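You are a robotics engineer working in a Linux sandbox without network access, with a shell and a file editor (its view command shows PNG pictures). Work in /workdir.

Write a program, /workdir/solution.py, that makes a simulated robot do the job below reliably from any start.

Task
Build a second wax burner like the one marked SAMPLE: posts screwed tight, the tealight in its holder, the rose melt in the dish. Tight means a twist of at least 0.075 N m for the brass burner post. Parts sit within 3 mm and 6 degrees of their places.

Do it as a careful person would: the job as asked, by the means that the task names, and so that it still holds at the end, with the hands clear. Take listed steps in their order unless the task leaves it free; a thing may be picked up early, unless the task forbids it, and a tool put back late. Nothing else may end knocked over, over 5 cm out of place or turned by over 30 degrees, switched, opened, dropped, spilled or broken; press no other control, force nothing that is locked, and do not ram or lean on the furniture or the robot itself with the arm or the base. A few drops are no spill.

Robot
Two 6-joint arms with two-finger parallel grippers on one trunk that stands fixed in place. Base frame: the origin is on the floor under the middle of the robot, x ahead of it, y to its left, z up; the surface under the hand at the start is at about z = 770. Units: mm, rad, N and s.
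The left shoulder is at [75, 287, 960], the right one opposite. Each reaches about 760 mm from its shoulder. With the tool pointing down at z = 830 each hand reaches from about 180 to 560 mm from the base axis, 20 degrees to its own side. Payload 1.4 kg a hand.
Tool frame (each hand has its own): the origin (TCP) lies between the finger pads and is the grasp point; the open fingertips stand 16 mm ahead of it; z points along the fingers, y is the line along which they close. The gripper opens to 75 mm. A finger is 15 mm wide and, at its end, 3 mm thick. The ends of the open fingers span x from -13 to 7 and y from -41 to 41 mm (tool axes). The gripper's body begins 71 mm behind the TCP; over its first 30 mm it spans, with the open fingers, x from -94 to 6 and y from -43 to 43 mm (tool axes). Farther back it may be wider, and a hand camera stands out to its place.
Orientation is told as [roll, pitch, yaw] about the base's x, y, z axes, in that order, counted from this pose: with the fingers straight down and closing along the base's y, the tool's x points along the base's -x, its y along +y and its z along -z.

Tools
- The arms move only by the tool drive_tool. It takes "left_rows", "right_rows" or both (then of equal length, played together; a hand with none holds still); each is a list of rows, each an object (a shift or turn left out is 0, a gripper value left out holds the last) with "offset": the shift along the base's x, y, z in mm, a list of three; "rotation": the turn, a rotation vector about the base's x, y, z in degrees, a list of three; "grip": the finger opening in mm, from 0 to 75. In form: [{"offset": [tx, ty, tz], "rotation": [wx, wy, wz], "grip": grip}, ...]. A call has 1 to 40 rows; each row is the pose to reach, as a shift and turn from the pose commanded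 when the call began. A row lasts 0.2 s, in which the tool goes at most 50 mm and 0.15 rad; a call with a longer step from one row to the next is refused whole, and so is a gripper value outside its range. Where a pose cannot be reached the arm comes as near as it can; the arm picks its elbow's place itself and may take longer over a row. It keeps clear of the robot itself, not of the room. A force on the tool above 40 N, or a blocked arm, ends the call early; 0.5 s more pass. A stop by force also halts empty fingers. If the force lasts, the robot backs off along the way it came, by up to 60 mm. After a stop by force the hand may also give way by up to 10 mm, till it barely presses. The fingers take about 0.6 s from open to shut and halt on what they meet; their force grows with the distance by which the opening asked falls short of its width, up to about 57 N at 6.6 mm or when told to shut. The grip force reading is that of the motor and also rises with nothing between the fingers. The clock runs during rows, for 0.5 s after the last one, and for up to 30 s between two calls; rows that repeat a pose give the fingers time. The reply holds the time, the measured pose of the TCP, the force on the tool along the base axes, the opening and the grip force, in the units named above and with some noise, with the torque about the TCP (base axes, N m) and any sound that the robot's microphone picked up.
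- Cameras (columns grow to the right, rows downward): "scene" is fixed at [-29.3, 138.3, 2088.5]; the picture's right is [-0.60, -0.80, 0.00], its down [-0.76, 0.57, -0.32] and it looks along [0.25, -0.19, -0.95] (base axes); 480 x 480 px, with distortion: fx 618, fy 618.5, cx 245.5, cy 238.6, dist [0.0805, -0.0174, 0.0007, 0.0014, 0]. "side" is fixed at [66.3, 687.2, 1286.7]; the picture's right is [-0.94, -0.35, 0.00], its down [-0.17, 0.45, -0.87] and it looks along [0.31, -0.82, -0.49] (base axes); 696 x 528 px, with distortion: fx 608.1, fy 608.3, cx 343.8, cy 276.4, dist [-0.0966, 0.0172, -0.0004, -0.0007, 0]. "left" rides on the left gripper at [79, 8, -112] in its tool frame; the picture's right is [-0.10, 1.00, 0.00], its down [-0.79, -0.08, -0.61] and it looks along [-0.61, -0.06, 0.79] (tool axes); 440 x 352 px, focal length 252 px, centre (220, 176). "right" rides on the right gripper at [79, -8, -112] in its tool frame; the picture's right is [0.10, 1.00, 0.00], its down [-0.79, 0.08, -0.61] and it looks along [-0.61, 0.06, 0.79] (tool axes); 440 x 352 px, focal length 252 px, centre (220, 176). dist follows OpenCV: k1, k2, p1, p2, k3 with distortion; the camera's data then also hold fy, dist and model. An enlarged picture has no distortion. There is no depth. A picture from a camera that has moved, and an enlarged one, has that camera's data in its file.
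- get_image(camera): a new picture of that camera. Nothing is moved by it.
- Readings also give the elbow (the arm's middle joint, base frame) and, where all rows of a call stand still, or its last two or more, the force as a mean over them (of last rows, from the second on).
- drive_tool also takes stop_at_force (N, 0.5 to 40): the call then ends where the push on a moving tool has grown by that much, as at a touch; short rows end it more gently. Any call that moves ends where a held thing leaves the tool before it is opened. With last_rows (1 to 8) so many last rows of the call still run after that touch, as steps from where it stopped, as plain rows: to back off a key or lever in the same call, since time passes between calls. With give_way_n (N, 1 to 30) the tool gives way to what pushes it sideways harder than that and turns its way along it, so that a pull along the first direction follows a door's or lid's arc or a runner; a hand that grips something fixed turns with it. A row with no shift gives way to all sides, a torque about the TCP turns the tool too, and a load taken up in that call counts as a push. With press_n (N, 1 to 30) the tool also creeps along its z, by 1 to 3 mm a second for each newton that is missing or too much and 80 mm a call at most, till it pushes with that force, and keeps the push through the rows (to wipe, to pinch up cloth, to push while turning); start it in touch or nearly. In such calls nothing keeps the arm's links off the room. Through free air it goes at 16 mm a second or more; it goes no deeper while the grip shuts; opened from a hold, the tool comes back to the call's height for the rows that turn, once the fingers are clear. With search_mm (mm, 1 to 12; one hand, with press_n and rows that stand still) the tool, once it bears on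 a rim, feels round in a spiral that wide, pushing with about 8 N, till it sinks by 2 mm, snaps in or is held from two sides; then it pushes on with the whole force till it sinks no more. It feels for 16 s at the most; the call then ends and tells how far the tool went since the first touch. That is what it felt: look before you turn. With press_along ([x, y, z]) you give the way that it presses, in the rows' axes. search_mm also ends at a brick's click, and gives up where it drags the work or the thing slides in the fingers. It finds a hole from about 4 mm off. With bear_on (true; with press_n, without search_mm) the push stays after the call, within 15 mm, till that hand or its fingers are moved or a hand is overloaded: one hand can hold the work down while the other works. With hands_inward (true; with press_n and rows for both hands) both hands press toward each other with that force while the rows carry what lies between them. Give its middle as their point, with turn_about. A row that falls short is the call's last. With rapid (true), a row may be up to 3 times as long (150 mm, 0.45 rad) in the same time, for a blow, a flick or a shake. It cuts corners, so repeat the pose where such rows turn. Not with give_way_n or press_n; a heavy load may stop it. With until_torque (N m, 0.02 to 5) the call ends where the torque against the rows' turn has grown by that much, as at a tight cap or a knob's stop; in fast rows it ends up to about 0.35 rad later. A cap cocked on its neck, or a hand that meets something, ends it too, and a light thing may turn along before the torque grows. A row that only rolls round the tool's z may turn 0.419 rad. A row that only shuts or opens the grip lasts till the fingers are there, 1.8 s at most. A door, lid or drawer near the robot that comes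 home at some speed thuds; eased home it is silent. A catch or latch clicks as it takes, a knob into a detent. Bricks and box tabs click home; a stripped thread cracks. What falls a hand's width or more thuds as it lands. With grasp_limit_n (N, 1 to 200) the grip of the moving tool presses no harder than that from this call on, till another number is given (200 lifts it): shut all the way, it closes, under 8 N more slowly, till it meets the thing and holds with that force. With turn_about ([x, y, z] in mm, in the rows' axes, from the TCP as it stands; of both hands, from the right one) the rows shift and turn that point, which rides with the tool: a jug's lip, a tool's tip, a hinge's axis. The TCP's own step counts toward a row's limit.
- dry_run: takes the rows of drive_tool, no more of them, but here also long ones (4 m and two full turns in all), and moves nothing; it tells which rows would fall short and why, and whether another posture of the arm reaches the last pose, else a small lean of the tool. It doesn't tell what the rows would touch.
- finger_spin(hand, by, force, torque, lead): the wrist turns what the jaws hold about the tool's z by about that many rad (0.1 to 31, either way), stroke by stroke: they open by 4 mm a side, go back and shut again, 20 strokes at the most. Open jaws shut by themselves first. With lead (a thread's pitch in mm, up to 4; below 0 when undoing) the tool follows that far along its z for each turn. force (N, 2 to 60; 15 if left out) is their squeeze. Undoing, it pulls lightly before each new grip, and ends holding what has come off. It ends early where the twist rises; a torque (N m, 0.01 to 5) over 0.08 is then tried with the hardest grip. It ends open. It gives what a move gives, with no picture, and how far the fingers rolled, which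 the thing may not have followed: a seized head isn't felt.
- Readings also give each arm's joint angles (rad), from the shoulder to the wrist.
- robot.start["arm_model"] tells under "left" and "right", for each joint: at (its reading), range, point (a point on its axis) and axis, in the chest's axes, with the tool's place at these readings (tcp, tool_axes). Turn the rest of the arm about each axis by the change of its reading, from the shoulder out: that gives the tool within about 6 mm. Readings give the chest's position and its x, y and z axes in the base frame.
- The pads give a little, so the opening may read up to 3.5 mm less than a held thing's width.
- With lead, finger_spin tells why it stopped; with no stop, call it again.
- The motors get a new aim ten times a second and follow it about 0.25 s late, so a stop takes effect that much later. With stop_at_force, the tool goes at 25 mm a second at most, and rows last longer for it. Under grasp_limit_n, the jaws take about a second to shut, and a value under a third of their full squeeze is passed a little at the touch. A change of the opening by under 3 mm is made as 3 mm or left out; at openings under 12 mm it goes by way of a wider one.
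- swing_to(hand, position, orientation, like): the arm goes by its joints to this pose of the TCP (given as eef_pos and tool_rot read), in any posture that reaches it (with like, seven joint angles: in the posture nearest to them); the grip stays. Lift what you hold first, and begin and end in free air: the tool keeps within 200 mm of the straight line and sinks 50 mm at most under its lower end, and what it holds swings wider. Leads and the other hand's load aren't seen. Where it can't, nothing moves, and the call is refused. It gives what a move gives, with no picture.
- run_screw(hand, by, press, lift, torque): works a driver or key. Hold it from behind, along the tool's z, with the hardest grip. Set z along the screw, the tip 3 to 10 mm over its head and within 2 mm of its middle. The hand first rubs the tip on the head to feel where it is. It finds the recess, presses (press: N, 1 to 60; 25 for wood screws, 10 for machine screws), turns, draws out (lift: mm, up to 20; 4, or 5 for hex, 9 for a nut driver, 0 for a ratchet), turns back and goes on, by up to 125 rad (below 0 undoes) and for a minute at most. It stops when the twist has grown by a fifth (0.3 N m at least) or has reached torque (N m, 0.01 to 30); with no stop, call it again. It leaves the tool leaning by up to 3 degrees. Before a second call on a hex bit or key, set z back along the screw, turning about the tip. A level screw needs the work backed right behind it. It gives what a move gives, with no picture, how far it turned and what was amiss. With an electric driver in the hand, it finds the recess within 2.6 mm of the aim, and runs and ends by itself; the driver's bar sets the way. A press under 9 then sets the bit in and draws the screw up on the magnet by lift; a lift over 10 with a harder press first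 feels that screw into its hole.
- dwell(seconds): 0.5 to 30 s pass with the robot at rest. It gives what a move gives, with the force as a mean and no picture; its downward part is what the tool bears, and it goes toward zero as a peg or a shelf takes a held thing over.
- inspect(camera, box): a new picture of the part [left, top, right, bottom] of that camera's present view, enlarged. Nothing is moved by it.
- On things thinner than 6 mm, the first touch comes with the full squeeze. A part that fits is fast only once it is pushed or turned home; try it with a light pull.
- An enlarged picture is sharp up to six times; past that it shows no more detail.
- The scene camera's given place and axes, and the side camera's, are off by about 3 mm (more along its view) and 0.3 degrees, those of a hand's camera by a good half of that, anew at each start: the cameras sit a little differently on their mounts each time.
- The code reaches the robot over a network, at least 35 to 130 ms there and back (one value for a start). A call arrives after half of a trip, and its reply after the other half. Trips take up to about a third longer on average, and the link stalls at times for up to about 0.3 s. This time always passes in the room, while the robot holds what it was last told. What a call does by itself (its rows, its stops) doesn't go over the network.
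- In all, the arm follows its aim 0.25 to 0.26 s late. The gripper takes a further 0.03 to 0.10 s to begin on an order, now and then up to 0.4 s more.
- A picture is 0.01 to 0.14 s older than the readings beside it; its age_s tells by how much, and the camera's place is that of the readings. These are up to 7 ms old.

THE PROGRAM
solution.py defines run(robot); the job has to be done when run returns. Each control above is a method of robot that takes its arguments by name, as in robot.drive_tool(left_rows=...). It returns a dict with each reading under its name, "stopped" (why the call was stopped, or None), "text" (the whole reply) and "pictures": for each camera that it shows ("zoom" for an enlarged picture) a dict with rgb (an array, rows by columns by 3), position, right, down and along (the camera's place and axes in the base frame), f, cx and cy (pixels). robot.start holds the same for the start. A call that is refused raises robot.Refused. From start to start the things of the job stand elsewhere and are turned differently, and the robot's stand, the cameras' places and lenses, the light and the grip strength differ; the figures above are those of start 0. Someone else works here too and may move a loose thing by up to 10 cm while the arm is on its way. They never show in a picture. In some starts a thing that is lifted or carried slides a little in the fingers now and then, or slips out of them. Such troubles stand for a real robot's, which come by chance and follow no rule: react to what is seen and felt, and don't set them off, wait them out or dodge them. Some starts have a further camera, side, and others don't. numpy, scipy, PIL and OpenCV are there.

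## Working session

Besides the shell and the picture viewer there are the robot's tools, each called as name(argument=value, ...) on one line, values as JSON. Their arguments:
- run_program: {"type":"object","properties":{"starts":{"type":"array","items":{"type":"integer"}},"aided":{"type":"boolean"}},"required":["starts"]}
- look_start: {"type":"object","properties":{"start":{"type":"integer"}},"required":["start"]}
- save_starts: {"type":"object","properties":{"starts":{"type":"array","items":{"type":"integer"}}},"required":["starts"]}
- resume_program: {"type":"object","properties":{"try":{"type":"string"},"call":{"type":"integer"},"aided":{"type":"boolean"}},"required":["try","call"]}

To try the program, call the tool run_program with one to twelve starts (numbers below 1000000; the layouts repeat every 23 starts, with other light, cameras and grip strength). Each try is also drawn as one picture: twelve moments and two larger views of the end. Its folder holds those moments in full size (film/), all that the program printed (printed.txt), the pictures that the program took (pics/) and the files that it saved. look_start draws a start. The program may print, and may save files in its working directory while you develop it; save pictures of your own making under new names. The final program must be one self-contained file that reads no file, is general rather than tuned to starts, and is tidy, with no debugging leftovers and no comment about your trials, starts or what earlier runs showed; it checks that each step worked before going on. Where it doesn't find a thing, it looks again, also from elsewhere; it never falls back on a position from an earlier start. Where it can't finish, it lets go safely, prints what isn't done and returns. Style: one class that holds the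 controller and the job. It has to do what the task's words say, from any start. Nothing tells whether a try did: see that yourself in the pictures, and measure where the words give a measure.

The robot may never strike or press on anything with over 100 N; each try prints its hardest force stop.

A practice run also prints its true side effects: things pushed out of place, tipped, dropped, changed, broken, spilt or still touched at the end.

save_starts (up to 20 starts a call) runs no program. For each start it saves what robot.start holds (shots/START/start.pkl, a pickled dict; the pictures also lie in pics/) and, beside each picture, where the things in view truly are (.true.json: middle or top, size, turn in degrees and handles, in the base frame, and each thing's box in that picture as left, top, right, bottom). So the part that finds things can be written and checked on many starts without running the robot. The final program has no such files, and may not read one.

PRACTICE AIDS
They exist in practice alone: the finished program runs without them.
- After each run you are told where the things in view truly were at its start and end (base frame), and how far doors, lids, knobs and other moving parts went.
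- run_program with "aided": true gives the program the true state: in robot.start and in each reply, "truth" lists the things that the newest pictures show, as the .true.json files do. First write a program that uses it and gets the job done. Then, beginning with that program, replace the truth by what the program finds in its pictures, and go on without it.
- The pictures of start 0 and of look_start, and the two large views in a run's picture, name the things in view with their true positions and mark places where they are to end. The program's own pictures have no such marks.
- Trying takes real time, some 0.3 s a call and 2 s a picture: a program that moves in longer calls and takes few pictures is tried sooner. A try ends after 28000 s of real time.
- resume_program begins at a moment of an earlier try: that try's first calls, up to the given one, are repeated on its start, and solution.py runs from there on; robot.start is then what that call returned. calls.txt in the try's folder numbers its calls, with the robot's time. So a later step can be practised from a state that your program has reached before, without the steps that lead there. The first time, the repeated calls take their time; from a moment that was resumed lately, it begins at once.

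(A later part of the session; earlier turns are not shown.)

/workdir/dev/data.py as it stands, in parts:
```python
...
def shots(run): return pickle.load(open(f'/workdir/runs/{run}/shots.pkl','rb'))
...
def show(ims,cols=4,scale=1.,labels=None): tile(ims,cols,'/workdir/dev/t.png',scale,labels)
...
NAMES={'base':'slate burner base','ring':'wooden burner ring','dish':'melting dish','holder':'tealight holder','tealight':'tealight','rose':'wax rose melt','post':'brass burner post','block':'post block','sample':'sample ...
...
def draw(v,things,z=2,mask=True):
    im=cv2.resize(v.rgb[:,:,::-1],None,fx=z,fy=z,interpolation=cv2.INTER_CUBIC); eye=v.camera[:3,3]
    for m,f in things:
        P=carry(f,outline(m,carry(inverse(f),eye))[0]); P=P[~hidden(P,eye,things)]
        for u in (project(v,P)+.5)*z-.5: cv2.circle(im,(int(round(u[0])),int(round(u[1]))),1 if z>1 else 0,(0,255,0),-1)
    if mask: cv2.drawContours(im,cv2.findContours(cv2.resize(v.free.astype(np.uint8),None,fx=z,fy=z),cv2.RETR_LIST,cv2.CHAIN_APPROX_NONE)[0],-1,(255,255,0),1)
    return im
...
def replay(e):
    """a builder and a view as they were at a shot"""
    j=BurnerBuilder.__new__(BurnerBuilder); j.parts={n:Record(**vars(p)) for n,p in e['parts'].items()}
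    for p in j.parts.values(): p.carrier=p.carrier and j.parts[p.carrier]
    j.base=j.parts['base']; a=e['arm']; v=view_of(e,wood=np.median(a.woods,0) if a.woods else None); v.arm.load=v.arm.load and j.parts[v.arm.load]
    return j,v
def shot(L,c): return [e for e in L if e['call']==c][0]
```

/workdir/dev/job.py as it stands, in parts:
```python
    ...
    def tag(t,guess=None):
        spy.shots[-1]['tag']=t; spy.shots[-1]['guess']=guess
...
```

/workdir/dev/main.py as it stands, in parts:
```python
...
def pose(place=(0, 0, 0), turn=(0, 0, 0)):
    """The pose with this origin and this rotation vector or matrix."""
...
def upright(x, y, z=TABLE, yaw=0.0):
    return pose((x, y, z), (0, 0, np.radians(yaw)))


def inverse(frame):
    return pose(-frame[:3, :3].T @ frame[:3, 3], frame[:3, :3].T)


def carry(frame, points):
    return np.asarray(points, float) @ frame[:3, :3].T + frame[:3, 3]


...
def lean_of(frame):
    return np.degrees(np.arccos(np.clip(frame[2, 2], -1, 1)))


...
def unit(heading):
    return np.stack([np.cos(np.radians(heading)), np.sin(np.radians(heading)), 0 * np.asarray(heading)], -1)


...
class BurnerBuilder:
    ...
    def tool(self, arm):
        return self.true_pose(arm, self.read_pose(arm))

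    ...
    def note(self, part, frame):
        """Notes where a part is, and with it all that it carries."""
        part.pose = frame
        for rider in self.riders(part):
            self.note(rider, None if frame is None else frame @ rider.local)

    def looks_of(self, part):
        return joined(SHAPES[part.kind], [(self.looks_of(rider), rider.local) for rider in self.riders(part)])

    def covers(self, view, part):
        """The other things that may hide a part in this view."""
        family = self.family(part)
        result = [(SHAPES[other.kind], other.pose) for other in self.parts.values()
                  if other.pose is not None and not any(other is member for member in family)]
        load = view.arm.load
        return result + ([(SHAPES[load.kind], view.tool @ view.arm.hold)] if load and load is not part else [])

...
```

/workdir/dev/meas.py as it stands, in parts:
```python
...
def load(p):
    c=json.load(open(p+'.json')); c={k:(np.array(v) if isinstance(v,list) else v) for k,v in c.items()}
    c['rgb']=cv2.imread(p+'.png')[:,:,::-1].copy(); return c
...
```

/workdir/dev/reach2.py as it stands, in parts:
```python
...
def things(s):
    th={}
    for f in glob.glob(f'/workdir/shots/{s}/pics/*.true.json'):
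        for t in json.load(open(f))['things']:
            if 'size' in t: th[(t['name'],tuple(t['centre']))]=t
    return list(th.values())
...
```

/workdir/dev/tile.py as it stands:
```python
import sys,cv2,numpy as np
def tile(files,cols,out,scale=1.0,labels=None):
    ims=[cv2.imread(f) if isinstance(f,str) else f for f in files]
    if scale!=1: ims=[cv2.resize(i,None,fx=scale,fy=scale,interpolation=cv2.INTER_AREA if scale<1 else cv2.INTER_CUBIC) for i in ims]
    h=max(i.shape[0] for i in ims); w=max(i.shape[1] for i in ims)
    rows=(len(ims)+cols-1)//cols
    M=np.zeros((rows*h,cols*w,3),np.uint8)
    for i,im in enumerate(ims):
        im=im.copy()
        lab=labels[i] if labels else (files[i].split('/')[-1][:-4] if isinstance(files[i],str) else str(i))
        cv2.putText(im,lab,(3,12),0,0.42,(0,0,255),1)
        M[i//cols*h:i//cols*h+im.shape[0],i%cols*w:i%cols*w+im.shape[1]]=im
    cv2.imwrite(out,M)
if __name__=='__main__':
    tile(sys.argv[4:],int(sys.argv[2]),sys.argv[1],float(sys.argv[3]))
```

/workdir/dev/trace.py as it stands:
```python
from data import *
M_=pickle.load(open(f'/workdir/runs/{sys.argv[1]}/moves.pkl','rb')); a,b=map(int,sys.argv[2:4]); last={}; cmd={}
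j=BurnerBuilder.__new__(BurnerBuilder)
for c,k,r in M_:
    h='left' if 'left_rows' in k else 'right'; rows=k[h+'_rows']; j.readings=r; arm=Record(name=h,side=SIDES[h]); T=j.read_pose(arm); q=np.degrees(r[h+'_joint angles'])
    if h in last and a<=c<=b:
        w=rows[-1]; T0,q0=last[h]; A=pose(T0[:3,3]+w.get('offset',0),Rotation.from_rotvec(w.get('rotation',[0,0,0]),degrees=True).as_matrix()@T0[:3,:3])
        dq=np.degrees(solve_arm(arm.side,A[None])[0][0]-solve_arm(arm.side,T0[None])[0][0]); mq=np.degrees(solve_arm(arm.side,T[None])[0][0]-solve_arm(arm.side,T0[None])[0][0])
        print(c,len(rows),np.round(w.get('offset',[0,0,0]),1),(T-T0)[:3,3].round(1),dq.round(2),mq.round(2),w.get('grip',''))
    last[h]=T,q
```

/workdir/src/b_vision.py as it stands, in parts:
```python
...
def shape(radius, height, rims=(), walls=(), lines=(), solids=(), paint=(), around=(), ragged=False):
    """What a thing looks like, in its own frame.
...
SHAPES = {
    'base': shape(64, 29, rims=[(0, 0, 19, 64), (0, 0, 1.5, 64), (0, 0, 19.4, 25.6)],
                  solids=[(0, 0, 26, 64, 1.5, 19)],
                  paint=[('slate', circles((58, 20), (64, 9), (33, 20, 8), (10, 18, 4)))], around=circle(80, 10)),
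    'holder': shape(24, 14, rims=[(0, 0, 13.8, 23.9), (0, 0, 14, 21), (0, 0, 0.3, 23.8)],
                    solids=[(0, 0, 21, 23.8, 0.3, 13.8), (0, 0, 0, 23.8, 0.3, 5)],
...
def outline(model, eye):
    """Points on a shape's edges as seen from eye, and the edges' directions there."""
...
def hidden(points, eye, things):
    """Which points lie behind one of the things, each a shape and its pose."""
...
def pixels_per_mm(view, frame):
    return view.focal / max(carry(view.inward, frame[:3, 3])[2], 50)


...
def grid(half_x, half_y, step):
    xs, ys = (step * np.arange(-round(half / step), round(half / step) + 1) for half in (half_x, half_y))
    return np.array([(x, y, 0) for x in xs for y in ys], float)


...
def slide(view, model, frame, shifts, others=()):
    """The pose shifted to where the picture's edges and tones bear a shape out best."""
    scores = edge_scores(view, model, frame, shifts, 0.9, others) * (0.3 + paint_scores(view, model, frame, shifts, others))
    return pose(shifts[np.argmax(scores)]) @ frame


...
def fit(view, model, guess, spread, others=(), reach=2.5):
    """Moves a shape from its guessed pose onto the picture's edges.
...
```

```bash
cd /workdir/dev; ./brief 030_start4 030_start6 | grep -v -E 'cannot be put|^[0-9]+ [0-9]+s (put|mount_post|search)'; ./lg ../runs/030_start22 | sed -n '/install tealight/,/!!!/p' | cut -c1-150; ./lg ../runs/030_start6 | sed -n '/install holder/,/!!!/p' | cut -c1-150
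```

```text
== 030_start4
80 126s draw_base_forward
80 126s set_aside tealight 
80 126s pick tealight seat:[ 310.67 -222.96]
 plan right [367. -1. 792. 40. 3. -0.] [ 0. 0. 48.] 32 
 plan left [451. 27. 810. -35. 30. -0.] [ 0. 0. 48.] 45 
 plan left [387. -58. 810. -47. 30. -0.] [ 0. 0. 48.] 45 
 plan left [315. -46. 808. -52. 30. -0.] [ 0. 0. 48.] 45 
194 330s install holder
194 330s pick holder seat:base
 plan right [366. 72. 793. 50. 20. -0.] [ 0. 0. 48.] 32 
220 !!! put Trouble(the holder does not go into its place)
220 370s install holder
 s 243 holder (([-0.3, -0.3, 0.3]), 0.1) m0.78
243 399s pick post 1 seat:base
 plan left [481. 199. 837. -23. 40. 0.] [ 0. 0. 80.] 30 
 stud 270 0.79
 stud 274 0.46 sunk 5.5 aside 0.2 r -7.0 0.0
279 458s screw post 1 
 plan left [381. -12. 869. 23. 12. 0.] [ 0. 0. 48.] 34 140
3.0 2.3 1.9 1.4 0.9 0.4 -0.0 -0.4 -0.6 -0.7 -1.2 -0.9 
415 748s pick post 2 seat:base
 plan left [507. 245. 837. -6. 50. -0.] [ 0. 0. 80.] 29 
 stud 440 0.91
 stud 444 0.88 sunk 5.0 aside 0.0 r -6.8 0.0
449 804s screw post 2 
 plan right [311. -35. 869. 118. 12. 0.] [ 0. 0. 48.] 34 140
3.0 2.8 2.4 2.3 1.4 1.1 0.5 0.2 -0.0 -0.3 -0.8 -1.0 
579 1092s pick post 3 seat:base
 plan left [536. 288. 837. -10. 50. -0.] [-35. 4. 38.] 28 
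596 !!! put Trouble(the base is not where it was)
609 !!! put Trouble(the base is not where it was)
624 !!! put Trouble(the base is not where it was)
636 !!! put Trouble(the base is not where it was)
648 !!! put Trouble(the base is not where it was)
Traceback (most recent call last):
<run_path>.Trouble: the base is not where it was

== 030_start6
86 135s draw_base_forward
 plan left [407. -7. 809. -44. 30. 0.] [ 0. 0. 48.] 45 
134 239s install holder
134 239s pick holder seat:base
 plan right [ 404. -329. 792. -0. 20. 0.] [ 0. 0. 48.] 32 
 s 172 holder (([-0.3, 0.1, 0.7]), 1.0) m0.56
172 297s pick post 3 seat:base
 plan left [422. 282. 837. 1. 30. -0.] [ 0. 0. 80.] 31 
189 !!! put Trouble(the base is not where it was)
202 !!! put Trouble(the base is not where it was)
214 !!! put Trouble(the base is not where it was)
230 !!! put Trouble(the base is not where it was)
242 !!! put Trouble(the base is not where it was)
Traceback (most recent call last):
<run_path>.Trouble: the base is not where it was

653 1293s install tealight
653 1293s pick tealight seat:holder
 . 656 l tealight Mz -0.02 0.69 0.69 1.00 [ 2.4 -1.7 -3.6] -0.0
 ~ 657 z811 [ 0.8 0.2 -0.3] [-0.6, -0.6, 0.6]
 . 658 l tealight Mz 0.0 0.67 0.67 1.00 [ 2.4 -1.3 -2.9] -0.0
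 ~ 662 z793 [0.2 0.4 0. ] [1.2, -0.3, -0.7]
 plan left [313. 298. 793. -0. 3. 0.] [ 0. 0. 48.] 21 
 clasp 663 tealight 37.1
 h 665 tealight [ 3.9 -0.3 22.6] ax [-0.1 -0. -1. ] m0.95 lean 2.6 [ 0.3 -2.1 0.4] open 37.1
665 1313s put left seat:holder
 ~ 667 z927 [-0.7 0.1 -0. ] [-0.6, 1, -0.8]
 . 668 l base Mz 0.0 0.79 0.79 0.73 [ 0.4 -0. 1.3] -56.2
 h 669 tealight [ 4.4 -0.2 21.4] ax [-0.1 -0. -0.99] m0.93 lean 0.2 [ 0.5 -1.4 0.9] open 37.1
 ~ 670 z926 [-0.5 -0.3 0.7] [-1.3, 1.4, -1.5]
 ~ 672 z864 [-0.2 0.5 -1. ] [0.1, 0.3, 0.1]
 . 673 l base Mz 0.0 0.81 0.81 0.77 [0.6 0.6 1.4] -56.1
 h 674 tealight [ 4.4 -0.2 21.4] ax [-0.1 -0. -0.99] m1.00 lean 0.2 [ 0.5 -0.7 0.8] open 37.1
 ~ 675 z864 [-0.2 0.5 -0.8] [-0.9, 0.9, 1.4]
 ~ 677 z829 [ 0. -0.1 -0. ] [-0.2, -0.1, 0]
 . 678 l base Mz 0.05 0.80 0.80 0.74 [0.5 0.8 1.3] -56.1
 h 679 tealight [ 4.2 -0.2 21.5] ax [-0.06 -0. -1. ] m0.95 lean 2.0 [ 0.9 -0.7 0.7] open 37.1
 ~ 681 z829 [-0.1 -0.3 -0.3] [-1.6, 1.4, -0.6]
 ~ 683 z822 [ 0.6 -0.1 0.6] [1.1, -0.4, 0.9]
 ~ 686 z817 [ 0.4 -0.2 2.2] [0, 0.4, 4.5]
687 !!! put Trouble(the tealight does not go into its place)
687 1348s install tealight
687 1348s put left seat:holder
687 !!! put Trouble(the tealight cannot be put down as it is held)
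687 1348s install tealight
687 1348s put left seat:holder
687 !!! put Trouble(the tealight cannot be put down as it is held)
687 1348s install tealight
687 1348s put left seat:holder
687 !!! put Trouble(the tealight cannot be put down as it is held)
687 1348s install tealight
687 1348s put left seat:holder
687 !!! put Trouble(the tealight cannot be put down as it is held)
134 239s install holder
134 239s pick holder seat:base
 . 137 r holder Mz 0.03 0.84 0.84 1.00 [-0.4 0.4 -0.1] -0.0
 ~ 140 z812 [ 0.4 0.4 -0.3] [-1.1, 0, -0.5]
 . 141 r holder Mz 0.02 0.79 0.79 1.00 [-0.5 0.6 -0.4] 0.0
 ~ 144 z792 [-0.1 0.1 -0.4] [-3.1, 0.4, 0]
 plan right [ 404. -329. 792. -0. 20. 0.] [ 0. 0. 48.] 32 
 clasp 145 holder 46.4
 h 147 holder [ 6. 0.1 21.2] ax [-0.35 -0. -0.94] m0.75 lean 1.3 [-1. 1.5 -0.3] open 46.4
147 261s put right seat:base
 ~ 151 z848 [-0.5 -0.2 -1.3] [1, 1.5, -0.2]
 . 152 r base Mz 0.03 0.86 0.86 0.62 [0.7 0.9 0.8] -35.0
 h 153 holder [ 8.2 0.2 27. ] ax [-0.39 -0. -0.92] m0.26 lean 2.3 [ 0.4 -0.1 -0.6] open 46.1
 ~ 155 z854 [-0.5 -0.2 0.3] [0, 0, -1.2]
 ~ 157 z824 [ 0.6 -0.8 -1. ] [-3.5, -3.5, -0.9]
 . 158 r base Mz 0.02 0.86 0.86 0.73 [1.7 0.1 0.8] -35.2
 h 159 holder [ 8.3 0.2 26.7] ax [-0.39 -0. -0.92] m0.87 lean 0.1 [ 1.1 -1.2 -0.5] open 46.1
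 ~ 161 z824 [0.1 0.5 0.4] [-0.6, -0.8, -0.6]
 ~ 165 z819 [ 0.5 0.1 -1.1] [1.1, 1.4, -0.1]
 ~ 167 z816 [-0.2 0.3 1.4] [1, 0.8, 1.6]
 ~ 170 z818 [-0.3 -0.1 -1.8] [-1, -0.2, 1]
 . 172 r base Mz 0.01 0.75 0.75 0.89 [ 2.1 -0.2 1. ] -35.2
 s 172 holder (array([-0.3, 0.1, 0.7]), 1.0) m0.56
172 297s mount_post 
172 297s pick post 3 seat:base
 . 176 l block Mz -0.01 0.62 0.62 0.88 [-1.1 -1.1 -1. ] 100.8
 ~ 178 z868 [-0.1 0.2 -0.3] [-0.5, -0.2, 0.4]
 . 179 l block Mz -0.02 0.63 0.63 0.98 [-1.5 -1.2 -0.9] 101.0
 ~ 182 z836 [ 0. -0.1 0.6] [-1.6, 0.1, -0.3]
 plan left [422. 282. 837. 1. 30. -0.] [ 0. 0. 80.] 31 
 clasp 183 post 13.7
 h 185 post 3 [31. -0.2 55.5] ax [-0.52 0. -0.85] m0.80 lean 3.1 [ 2.7 -0.9 -2.8] open 13.7
185 322s put left seat:base
 ~ 187 z889 [ 0.2 0.6 -0.1] [-0.7, 1, -1.4]
 . 188 l base Mz -0.04 None None None
 . 189 l base Mz -0.04 None None None
189 !!! put Trouble(the base is not where it was)
```

```bash
cd /workdir/dev; cat > pk2.py <<'EOF'
from data import *
ims=[]; lab=[]
for a in sys.argv[1:]:
    run,cs=a.split(':'); L=shots(run)
    for c in map(int,cs.split(',')):
        e=shot(L,c); j,v=replay(e); tag=e['tag']; s=e.get('seen'); things=[]
        if 'things' in e: things=[(SHAPES[k],f) for k,f in e['things']]
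        elif tag.startswith('held'): things=[(SHAPES[tag[5:]],v.tool@e['guess'])]
        elif tag: things=[(j.looks_of(j.parts[tag]) if tag in j.parts else SHAPES[tag],s.pose if s else e['guess'])]
        if 'seat' in e: things.append((SHAPES[e['seat'][0].split()[0]],e['seat'][1]))
        ims.append(cv2.resize(draw(v,things,1),(440,352))); lab.append(f"{run[-3:]} {c} {tag} {'%.2f'%s.score if s else ''}")
show(ims,min(3,len(ims)),1.,lab)
EOF
python3 pk2.py 030_start6:172,188 030_start4:595 030_start3:414,699 030_start22:658
```

```text
(no output)
```

View /workdir/dev/t.png

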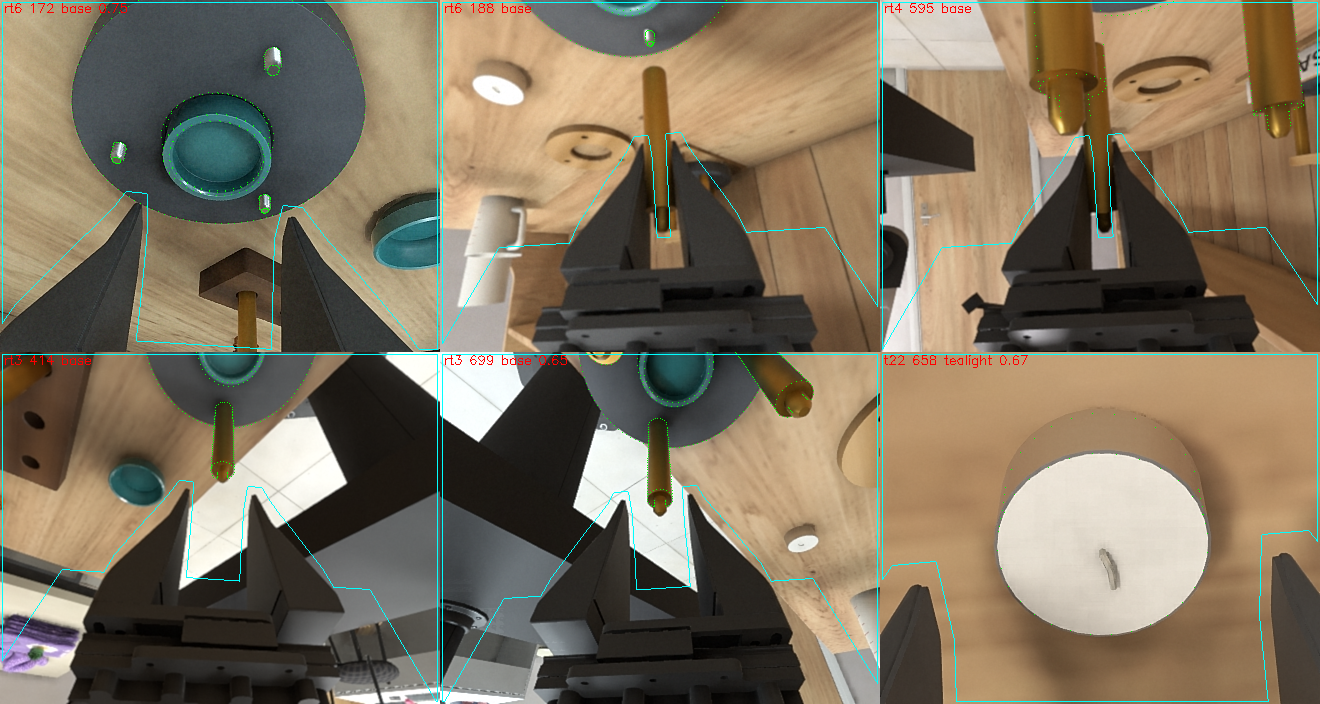

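```bash
cd /workdir/dev; cat > t1.py <<'EOF'
from data import *
import itertools
for run in ['030_start22','030_start4','030_start3','030_start6']:
    L=shots(run)
    for e in L:
        if e['tag']=='tealight' and e.get('seen'):
            j,v=replay(e); s=e['seen']; P=upright(*s.pose[:2,3]); out=[]
            for r in (18.95,18.6,18.3,18.0):
                m=shape(19,16,rims=[(0,0,16.1,r),(0,0,0,18.9)],walls=[(0,0,18.9,2,14)],solids=[(0,0,0,r-.05,0,16)])
                f=fit(v,m,s.pose,(4,4,4,.3,.3,.01),[],1.5); out.append('%.1f m%.2f'%(f.pose[2,3]-770,f.match))
            print(run[-3:],e['call'],'%.1f'%pixels_per_mm(v,P),out)
L=shots('030_start3'); e=shot(L,699); j,v=replay(e); p=j.parts['post 1']; print(p.pose[:3,3],p.local[:3,3],v.camera[:3,3])
for o in j.parts.values():
    if o.pose is not None and o is not p:
        pts=carry(p.pose,outline(SHAPES['post'],carry(inverse(p.pose),v.camera[:3,3]))[0]); h=hidden(pts,v.camera[:3,3],[(SHAPES[o.kind],o.pose)]).mean()
        if h: print(o.name,h,o.pose[:3,3])
print(e['seat'][1][:3,3], e['seen'].pose[:3,3])
EOF
python3 t1.py
```

```text
t22 55 3.2 ['0.5 m0.56', '1.0 m0.82', '1.8 m0.85', '2.5 m0.65']
t22 66 4.4 ['0.0 m0.69', '-0.6 m0.71', '2.9 m0.72', '5.7 m0.66']
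t22 80 5.0 ['-0.4 m0.76', '1.4 m0.68', '2.1 m0.79', '3.9 m0.77']
t22 83 5.1 ['0.4 m0.80', '0.9 m0.64', '2.0 m0.82', '3.3 m0.74']
t22 656 5.0 ['-4.0 m0.67', '-0.6 m0.63', '1.9 m0.81', '3.6 m0.73']
t22 658 5.2 ['-2.9 m0.67', '-0.1 m0.67', '1.9 m0.81', '3.4 m0.78']
rt4 57 3.4 ['-0.4 m0.58', '1.1 m0.86', '2.2 m0.81', '2.9 m0.65']
rt4 66 4.3 ['-5.4 m0.64', '-0.4 m0.63', '3.0 m0.68', '6.1 m0.58']
rt4 84 5.0 ['-3.5 m0.69', '-0.2 m0.65', '2.2 m0.75', '4.5 m0.62']
rt4 86 5.2 ['-2.5 m0.67', '-0.1 m0.60', '2.0 m0.68', '4.0 m0.55']
rt3 55 2.4 ['0.6 m0.77', '0.6 m0.90', '1.1 m0.86', '1.3 m0.77']
rt3 64 3.5 ['-0.7 m0.50', '0.8 m0.79', '2.6 m0.80', '3.6 m0.71']
rt6 56 2.9 ['0.6 m0.69', '1.1 m0.82', '2.0 m0.80', '2.3 m0.49']
rt6 65 4.3 ['-0.2 m0.69', '0.3 m0.65', '3.5 m0.68', '6.6 m0.59']
[319.51  81.83 791.74] [-23.   -39.84  20.79] [349.09  89.82 984.83]
[318.94  80.92 792.32] [324.86  35.33 771.47]
```

```bash
cd /workdir/dev; cat > t1.py <<'EOF'
from data import *
V=[]
for run in ['030_start22','030_start4','030_start3','030_start6']:
    for e in shots(run):
        if e['tag']=='tealight' and e.get('seen'): j,v=replay(e); V.append((v,upright(*e['seen'].pose[:2,3])))
for rims in ([(16.1,18.95)],[(16.1,18.55)],[(16.1,18.95),(16.1,18.4)],[(16.1,18.95),(16.1,18.2)],[(16.1,19),(15.6,18.3)],[(16.1,18.4)],[(16.1,18.85),(16.1,18.35)]):
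    m=shape(19,16,rims=[(0,0,z,r) for z,r in rims]+[(0,0,0,18.9)],walls=[(0,0,18.9,2,14)],solids=[(0,0,0,18.9,0,15.5)])
    F=[fit(v,m,P,(4,4,4,.3,.3,.01),[],2.5) for v,P in V]; z=np.array([f.pose[2,3]-770 for f in F]); print(rims,'z %.1f +- %.1f'%(z.mean(),z.std()),'m %.2f min %.2f'%(np.mean([f.match for f in F]),min(f.match for f in F)))
v,P=V[4]; im=v.rgb[:,:,::-1]; show([cv2.resize(im[90:200,110:250],None,fx=4,fy=4,interpolation=cv2.INTER_CUBIC),cv2.resize(im[190:300,210:350],None,fx=4,fy=4,interpolation=cv2.INTER_CUBIC)],2)
EOF
python3 t1.py; ./lg ../runs/030_start3 | sed -n '/^617/,/!!!/p' | grep -v '~' | tail -22 | cut -c1-120
```

```text
[(16.1, 18.95)] z -1.4 +- 1.8 m 0.66 min 0.48
[(16.1, 18.55)] z 0.7 +- 0.5 m 0.75 min 0.66
[(16.1, 18.95), (16.1, 18.4)] z 0.6 +- 1.3 m 0.66 min 0.43
[(16.1, 18.95), (16.1, 18.2)] z 0.7 +- 1.4 m 0.61 min 0.37
[(16.1, 19), (15.6, 18.3)] z 0.5 +- 2.3 m 0.58 min 0.44
[(16.1, 18.4)] z 1.6 +- 0.4 m 0.79 min 0.67
[(16.1, 18.85), (16.1, 18.35)] z 1.1 +- 1.1 m 0.67 min 0.41
 . 655 l base Mz -0.06 0.76 0.76 0.79 [3.3 1.7 1.6] -21.6
 left 1.6
 clasp 657 post 14.0
 . 661 l base Mz -0.03 0.76 0.76 0.79 [2.8 1.6 1.2] -22.0
 left 1.2
 clasp 672 post 13.7
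 . 674 l base Mz 0.06 0.69 0.74 0.76 [1.9 1.9 1.5] -22.2
 . 676 l base Mz 0.04 0.73 0.73 0.83 [1.5 2.6 1.7] -22.4
 . 678 l base Mz 0.05 0.59 0.65 0.65 [2. 3.5 1.7] -21.4
 . 680 l base Mz 0.04 0.71 0.80 0.53 [3.4 4.3 1.5] -22.2
 . 683 l base Mz 0.03 0.79 0.79 0.79 [2.3 1.7 1.1] -22.2
 left 0.8
 clasp 686 post 14.0
 . 688 l base Mz 0.03 0.66 0.73 0.74 [1. 0.5 1.8] -22.5
 . 690 l base Mz 0.05 0.76 0.76 0.83 [0.4 1.6 1.7] -22.5
 . 692 l base Mz 0.04 0.65 0.71 0.65 [1.3 2.4 1.4] -22.4
 . 694 l base Mz 0.02 None None None
 . 695 l base Mz 0.02 0.65 0.69 0.54 [2.4 3.2 0.5] -142.5
 . 696 l base Mz 0.02 0.65 0.68 0.54 [2.5 3.2 0.5] -142.6
 . 699 l base Mz -0.02 0.65 0.77 0.54 [1.9 2.3 2. ] -142.5
 s 699 post 1 None m0.00
699 !!! measure_thread Trouble(post 1 does not stand on its stud)
```

```bash
cd /workdir/dev; cat > t2.py <<'EOF'
from data import *
for run in sys.argv[1:]:
    M_=pickle.load(open(f'/workdir/runs/{run}/moves.pkl','rb')); L=shots(run); last=None
    for c,k,r in M_:
        h='left' if 'left_rows' in k else 'right'; rows=k[h+'_rows']; rot=rows[-1].get('rotation',[0,0,0])
        if rot[2]<-25 and 12<r[h+'_opening']<15 and np.linalg.norm(rows[-1]['offset'])<15:
            e=[e for e in L if e['call']>c][0]; b=[t for t in e['truth'] if t['name']==NAMES['base']]; b=b and b[0]
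            if rot[2]>-50: print('%d:%.2f'%(c,r[h+'_wrist_torque'][2]),b and '%d,%d,%d'%(*b['centre'][:2],b['yaw']),end=' | ')
            else: print('\n' if last else '',end=''); print('S',b and '%d,%d,%d'%(*b['centre'][:2],b['yaw']),end=' ')
            last=rot[2]>-50
    print('\n')
EOF
python3 t2.py 030_start22 030_start3 | cut -c1-900
```

```text
S 365,49,-74 S 366,50,-73 S 366,51,-72 S 367,51,-72 S 367,52,-71 S 368,54,-71 287:0.02 368,54,-71 | 289:0.05 368,54,-72 | 291:0.06 368,54,-72 | 293:0.04 369,55,-70 | 300:0.04 369,55,-70 | 302:0.05 369,55,-70 | 304:0.04 369,55,-70 | 306:0.03 370,56,-69 | 314:0.06 370,56,-70 | 316:0.05 370,56,-70 | 318:0.09 370,56,-70 | 320:0.04 370,56,-70 | 327:0.03 370,56,-70 | 329:0.08 370,57,-69 | 331:0.05 370,57,-69 | 333:0.03 371,58,-67 | 341:0.20 371,58,-67 | 343:0.13 367,82,-98 | 
S 368,85,-100 S 368,85,-100 S 368,85,-101 S 368,87,-102 S 368,87,-103 S 368,88,-104 S 369,89,-105 438:0.06 369,90,-106 | 440:0.06 369,90,-106 | 442:-0.01 369,90,-106 | 444:0.04 369,90,-106 | 451:0.04 369,90,-106 | 453:0.08 369,90,-106 | 455:0.07 369,90,-106 | 457:0.05 369,90,-106 | 466:0.06 369,90,-106 | 468:0.00 369,90,-106 | 470:0.02 369,90,-106 | 472:0.01 369,90,-106 | 483:0.14 369,91,-107 | 485:0.30 359,90,-123 | 
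S 357,90,-124 S 357,90,-124 S 356,90,-125 S 356,90,-125 S 356,90,-125 572:0.09 356,90,-125 | 574:0.04 355,90,-126 | 576:0.02 354,90,-127 | 578:0.04 354,90,-128 | 586:0.02 354,90,-128 | 588:0.06 354,90,-128 | 590:0.06 354,90,-128 | 592:0.03 353,90,-128 | 603:0.06 354,90,-128 | 605:0.04 354,90,-128 | 607:0.06 353,90,-128 | 609:-0.01 353,90,-128 | 618:0.07 353,90,-128 | 620:0.01 353,90,-129 | 622:0.05 352,91,-129 | 624:0.06 352,91,-130 | 632:0.07 351,91,-131 | 634:0.04 351,91,-131 | 636:0.05 351,91,-131 | 638:0.01 351,91,-131 | 647:0.14 350,91,-131 | 649:0.39 353,83,-146 | 

S 362,27,-170 S 362,28,-169 S 363,29,-168 S 363,30,-167 S 363,31,-166 276:0.06 363,31,-166 | 278:0.07 363,32,-165 | 280:-0.01 363,32,-165 | 282:0.04 363,32,-165 | 300:0.05 363,32,-165 | 302:0.03 363,32,-165 | 304:0.03 363,32,-165 | 306:0.06 363,32,-165 | 318:0.08 363,32,-165 | 320:0.05 363,32,-165 | 322:0.05 363,32,-165 | 324:-0.05 363,32,-165 | 333:0.08 363,33,-165 | 335:0.06 363,34,-163 | 337:0.04 363,34,-163 | 339:0.08 363,34,-163 | 351:0.10 363,34,-163 | 353:0.06 363,34,-163 | 355:0.04 363,34,-163 | 359:0.09 363,34,-163 | 369:0.16 363,33,-164 | 371:0.27 359,26,-173 | 373:0.32 343,35,154 | 
S 342,34,154 S 342,35,154 S 342,35,154 S 341,35,155 468:0.07 341,35,155 | 472:0.04 341,35,155 | 474:0.05 341,35,155 | 476:0.05 341,35,154 | 486:0.06 340,36,155 | 490:0.06 340,36,155 | 492:0.01 340,36,155 | 494:-0.05 340,36,155 | 503:0.02 340,36,155 | 507:0.05 340,36,155 | 509:0.06 340,36,155 | 511:0.04 340,36,155 | 520:0.06 340,36,155 | 524:0.10 340,36,156 | 526:0.05 340,36,156 | 528:0.07 340,36,156 | 535:0.01 340,36,155 | 539:0.06 340,36,155 | 541:0.04 340,36,155 | 543:0.04 340,36,155 | 553:0.03 340,36,156 | 557:0.03 340,36,156 | 559:0.06 340,36,156 | 561:-0.01 340,36,156 | 568:0.16 339,37,156 | 570:0.24 334,34,146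 | 572:0.09 323,33,128 | 
S 323,33,128 S 323,33,128 S 323,33,128 S 323,33,128 S 323,33,128 673:0.06 323,33,128 | 675:0.04 323,33,128 | 677:0.05 323,33,128 | 679:0.04 323,33,128 | 687:0.03 323,33,128 | 689:0.05 323,33,128 | 691:0.04 323,33,128 | 693:0.02 323,33,128 | 
```

```bash
cd /workdir/dev; cat > hist.py <<'EOF'
from data import *
name=sys.argv[1]
for run in sys.argv[2:]:
    last=None; out=[]; prev=0
    for e in shots(run):
        b=[t for t in e['truth'] or [] if t['name']==NAMES[name]]
        if b:
            s='%d,%d,%d'%tuple(b[0]['centre'])
            if s!=last: out.append('%d>%d:%s'%(prev,e['call'],s))
            last=s; prev=e['call']
    print(run,*out)
EOF
python3 hist.py block 030_start22 030_start3 030_start4; python3 trace.py 030_start22 346 360;  ./lg ../runs/030_start4 | sed -n '/pick holder/,/!!!/p' | tail -9| cut -c1-120
```

```text
030_start22 0>1:448,213,781 198>205:446,213,781 352>356:443,214,781 496>502:440,216,781
030_start3 0>1:449,193,781 178>182:446,193,781 386>391:443,194,781 585>589:440,196,781
030_start4 0>1:511,245,781 252>257:507,246,781 422>427:500,247,781 587>592:495,246,781
346 4 [-0.1  0.5 30. ] [-1.9  2.1 25.1] [ 0.04 -1.59 -4.48  6.09 -0.01 -0.04] [ 0.08 -1.16 -4.05  6.02 -0.01 -0.26] 
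348 9 [ 36.2 139.   25.6] [ 35.7 137.5  27.4] [ 19.45 -21.33  27.32 -24.35   3.41   7.02] [ 19.08 -21.59  27.28 -24.21   3.7    6.82] 
350 7 [  0.2   1.6 -50.2] [  1.6   0.9 -46.2] [  0.17   4.2    6.98 -10.96   0.66   1.85] [  0.2    3.77   6.7  -10.74   0.48   2.06] 
351 4 [-1.4  0.7 -4. ] [-1.6  1.2 -4.9] [-0.04  0.43  0.28 -0.21  0.17 -0.21] [ 0.    0.48  0.41 -0.36  0.23 -0.17] 
353 4 [  1.   -1.6 -31.3] [  1.3  -1.3 -31. ] [-0.19  3.83  3.16 -7.07  0.01  0.07] [-0.16  3.87  2.98 -6.84  0.08  0.14] 
354 1 [0 0 0] [-0.2 -0.1 -0.5] [0. 0. 0. 0. 0. 0.] [ 0.02 -0.04  0.24 -0.33 -0.12 -0.03] 0
355 8 [-0.2  0.1 28.1] [-5.5  1.5 19.2] [ 0.01 -3.31 -2.99  6.33 -0.01 -0.01] [ 0.08 -2.43 -2.44  6.47 -0.14 -0.08] 
357 9 [-91.5 -91.9  33.1] [-88.1 -90.2  36.6] [-18.37 -14.26   8.72   4.82  -1.65  -2.78] [-17.83 -14.4    8.12   5.21  -1.66  -2.86] 
358 4 [-3.4 -1.7 -3.5] [-4.8 -1.7 -3.4] [-0.54  0.14  0.6  -0.39  0.01  0.08] [-0.66 -0.08  0.78 -0.3   0.03  0.09] 
359 4 [ 1.4  0.  -0.1] [ 0.4  0.4 -0.1] [ 0.13  0.21 -0.18 -0.09 -0.02 -0.01] [ 0.11  0.04 -0.01 -0.03 -0.05 -0.09] 
 h 209 holder [ 4.9 0. 19.5] ax [-0.34 -0. -0.94] m0.81 lean 0.8 [-0.3 -0.6 0.8] open 46.6
 ~ 210 z846 [-0.7 -0.1 0.8] [0.3, -0.5, -1]
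 ~ 211 z816 [ 1. -0.3 0.8] [-3.1, -1.3, 1.3]
 . 212 r base Mz -0.08 0.78 0.78 0.79 [ 1.8 -0.4 0.8] 63.0
 h 213 holder [ 4.9 0.1 19.5] ax [-0.34 0. -0.94] m0.84 lean 0.5 [ 0.4 -0.7 0.2] open 46.6
 ~ 214 z816 [-0.4 -0.1 -0.4] [-0.8, -0.8, 0.4]
 ~ 216 z811 [0.5 0.2 0.6] [0.5, 0.6, 1.4]
 ~ 219 z808 [0.9 1. 2.4] [-1.4, -0.6, 4.2]
220 !!! put Trouble(the holder does not go into its place)
```

```bash
cd /workdir/dev; cat > t1.py <<'EOF'
from data import *
for run,c in (('030_start6',172),('030_start22',191),('030_start3',173),('030_start4',243)):
    e=shot(shots(run),c); j,v=replay(e); j.note(j.base,e['seen'].pose); p=j.parts['holder']; cov=j.covers(v,p); m=SHAPES['holder']
    for g in (p.pose,slide(v,m,p.pose,grid(5,5,.5),cov)):
        for sp in ((2,2,1.5,2,2,.01),(2,2,.3,4,4,.01)):
            f=fit(v,m,g,sp,cov,2); o=inverse(p.pose)@f.pose; print(run,(g-p.pose)[:2,3],o[:3,3].round(1),'%.1f m%.2f'%(lean_of(o),f.match))
EOF
python3 t1.py
```

```text
030_start6 [0. 0.] [-0.3  0.   0.9] 1.0 m0.53
030_start6 [0. 0.] [-0.4  0.8  0.1] 1.8 m0.55
030_start6 [3.  3.5] [-0.2  4.6 -0.1] 1.3 m0.37
030_start6 [3.  3.5] [-0.1  4.5 -0. ] 2.0 m0.41
030_start22 [0. 0.] [0.2 0.2 0. ] 0.2 m0.78
030_start22 [0. 0.] [ 0.2  0.2 -0. ] 0.2 m0.79
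030_start22 [0.5 0. ] [ 0.2  0.2 -0.1] 0.3 m0.79
030_start22 [0.5 0. ] [ 0.2  0.2 -0. ] 0.2 m0.79
030_start3 [0. 0.] [-0.1  0.1  0. ] 0.0 m0.73
030_start3 [0. 0.] [-0.1  0.1 -0. ] 0.1 m0.73
030_start3 [0.5 0. ] [-0.1  0.  -0. ] 0.1 m0.73
030_start3 [0.5 0. ] [-0.   0.1 -0. ] 0.1 m0.73
030_start4 [0. 0.] [-0.2 -0.3  0.3] 0.1 m0.78
030_start4 [0. 0.] [-0.1 -0.3  0.1] 0.2 m0.75
030_start4 [0.5 0. ] [-0.2 -0.3  0.2] 0.1 m0.76
030_start4 [0.5 0. ] [-0.1 -0.3  0.1] 0.1 m0.78
```

```bash
cd /workdir/dev; cat > t1.py <<'EOF'
from data import *
for run,c in (('030_start6',172),('030_start22',191),('030_start3',173),('030_start4',243)):
    e=shot(shots(run),c); j,v=replay(e); j.note(j.base,e['seen'].pose); p=j.parts['holder']; cov=j.covers(v,p); m=SHAPES['holder']; out=[]
    for g in [p.pose]+[p.pose@pose((0,0,2),np.radians(4.5)*unit(a)) for a in range(0,360,60)]:
        f=fit(v,m,g,(1.5,1.5,1,2,2,.01),cov,2); o=inverse(p.pose)@f.pose; out.append((round(f.match,2),o[:3,3].round(1),round(lean_of(o),1)))
    print(run,out[0],sorted(out[1:],key=lambda o:-o[0])[:2])
EOF
python3 t1.py | sed 's/np.float64//g; s/array//g'
```

```text
030_start6 (np.float32(0.56), ([-0.3,  0.3,  0.6]), (1.2)) [(np.float32(0.83), ([-0.4,  0.9,  2.3]), (4.8)), (np.float32(0.82), ([-0.5,  1. ,  2.2]), (5.0))]
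030_start22 (np.float32(0.8), ([ 0.2,  0.2, -0. ]), (0.2)) [(np.float32(0.76), ([0.1, 0.5, 0.3]), (0.6)), (np.float32(0.72), ([-0. ,  0.4,  0.3]), (0.3))]
030_start3 (np.float32(0.74), ([-0.1,  0.1,  0. ]), (0.0)) [(np.float32(0.56), ([-0.1,  0.6,  0.8]), (2.3)), (np.float32(0.54), ([0.1, 0.3, 0.5]), (2.4))]
030_start4 (np.float32(0.76), ([-0.2, -0.3,  0.2]), (0.0)) [(np.float32(0.79), ([-0.4, -0.3,  0.5]), (0.3)), (np.float32(0.78), ([-0.4, -0.2,  0.4]), (0.2))]
```

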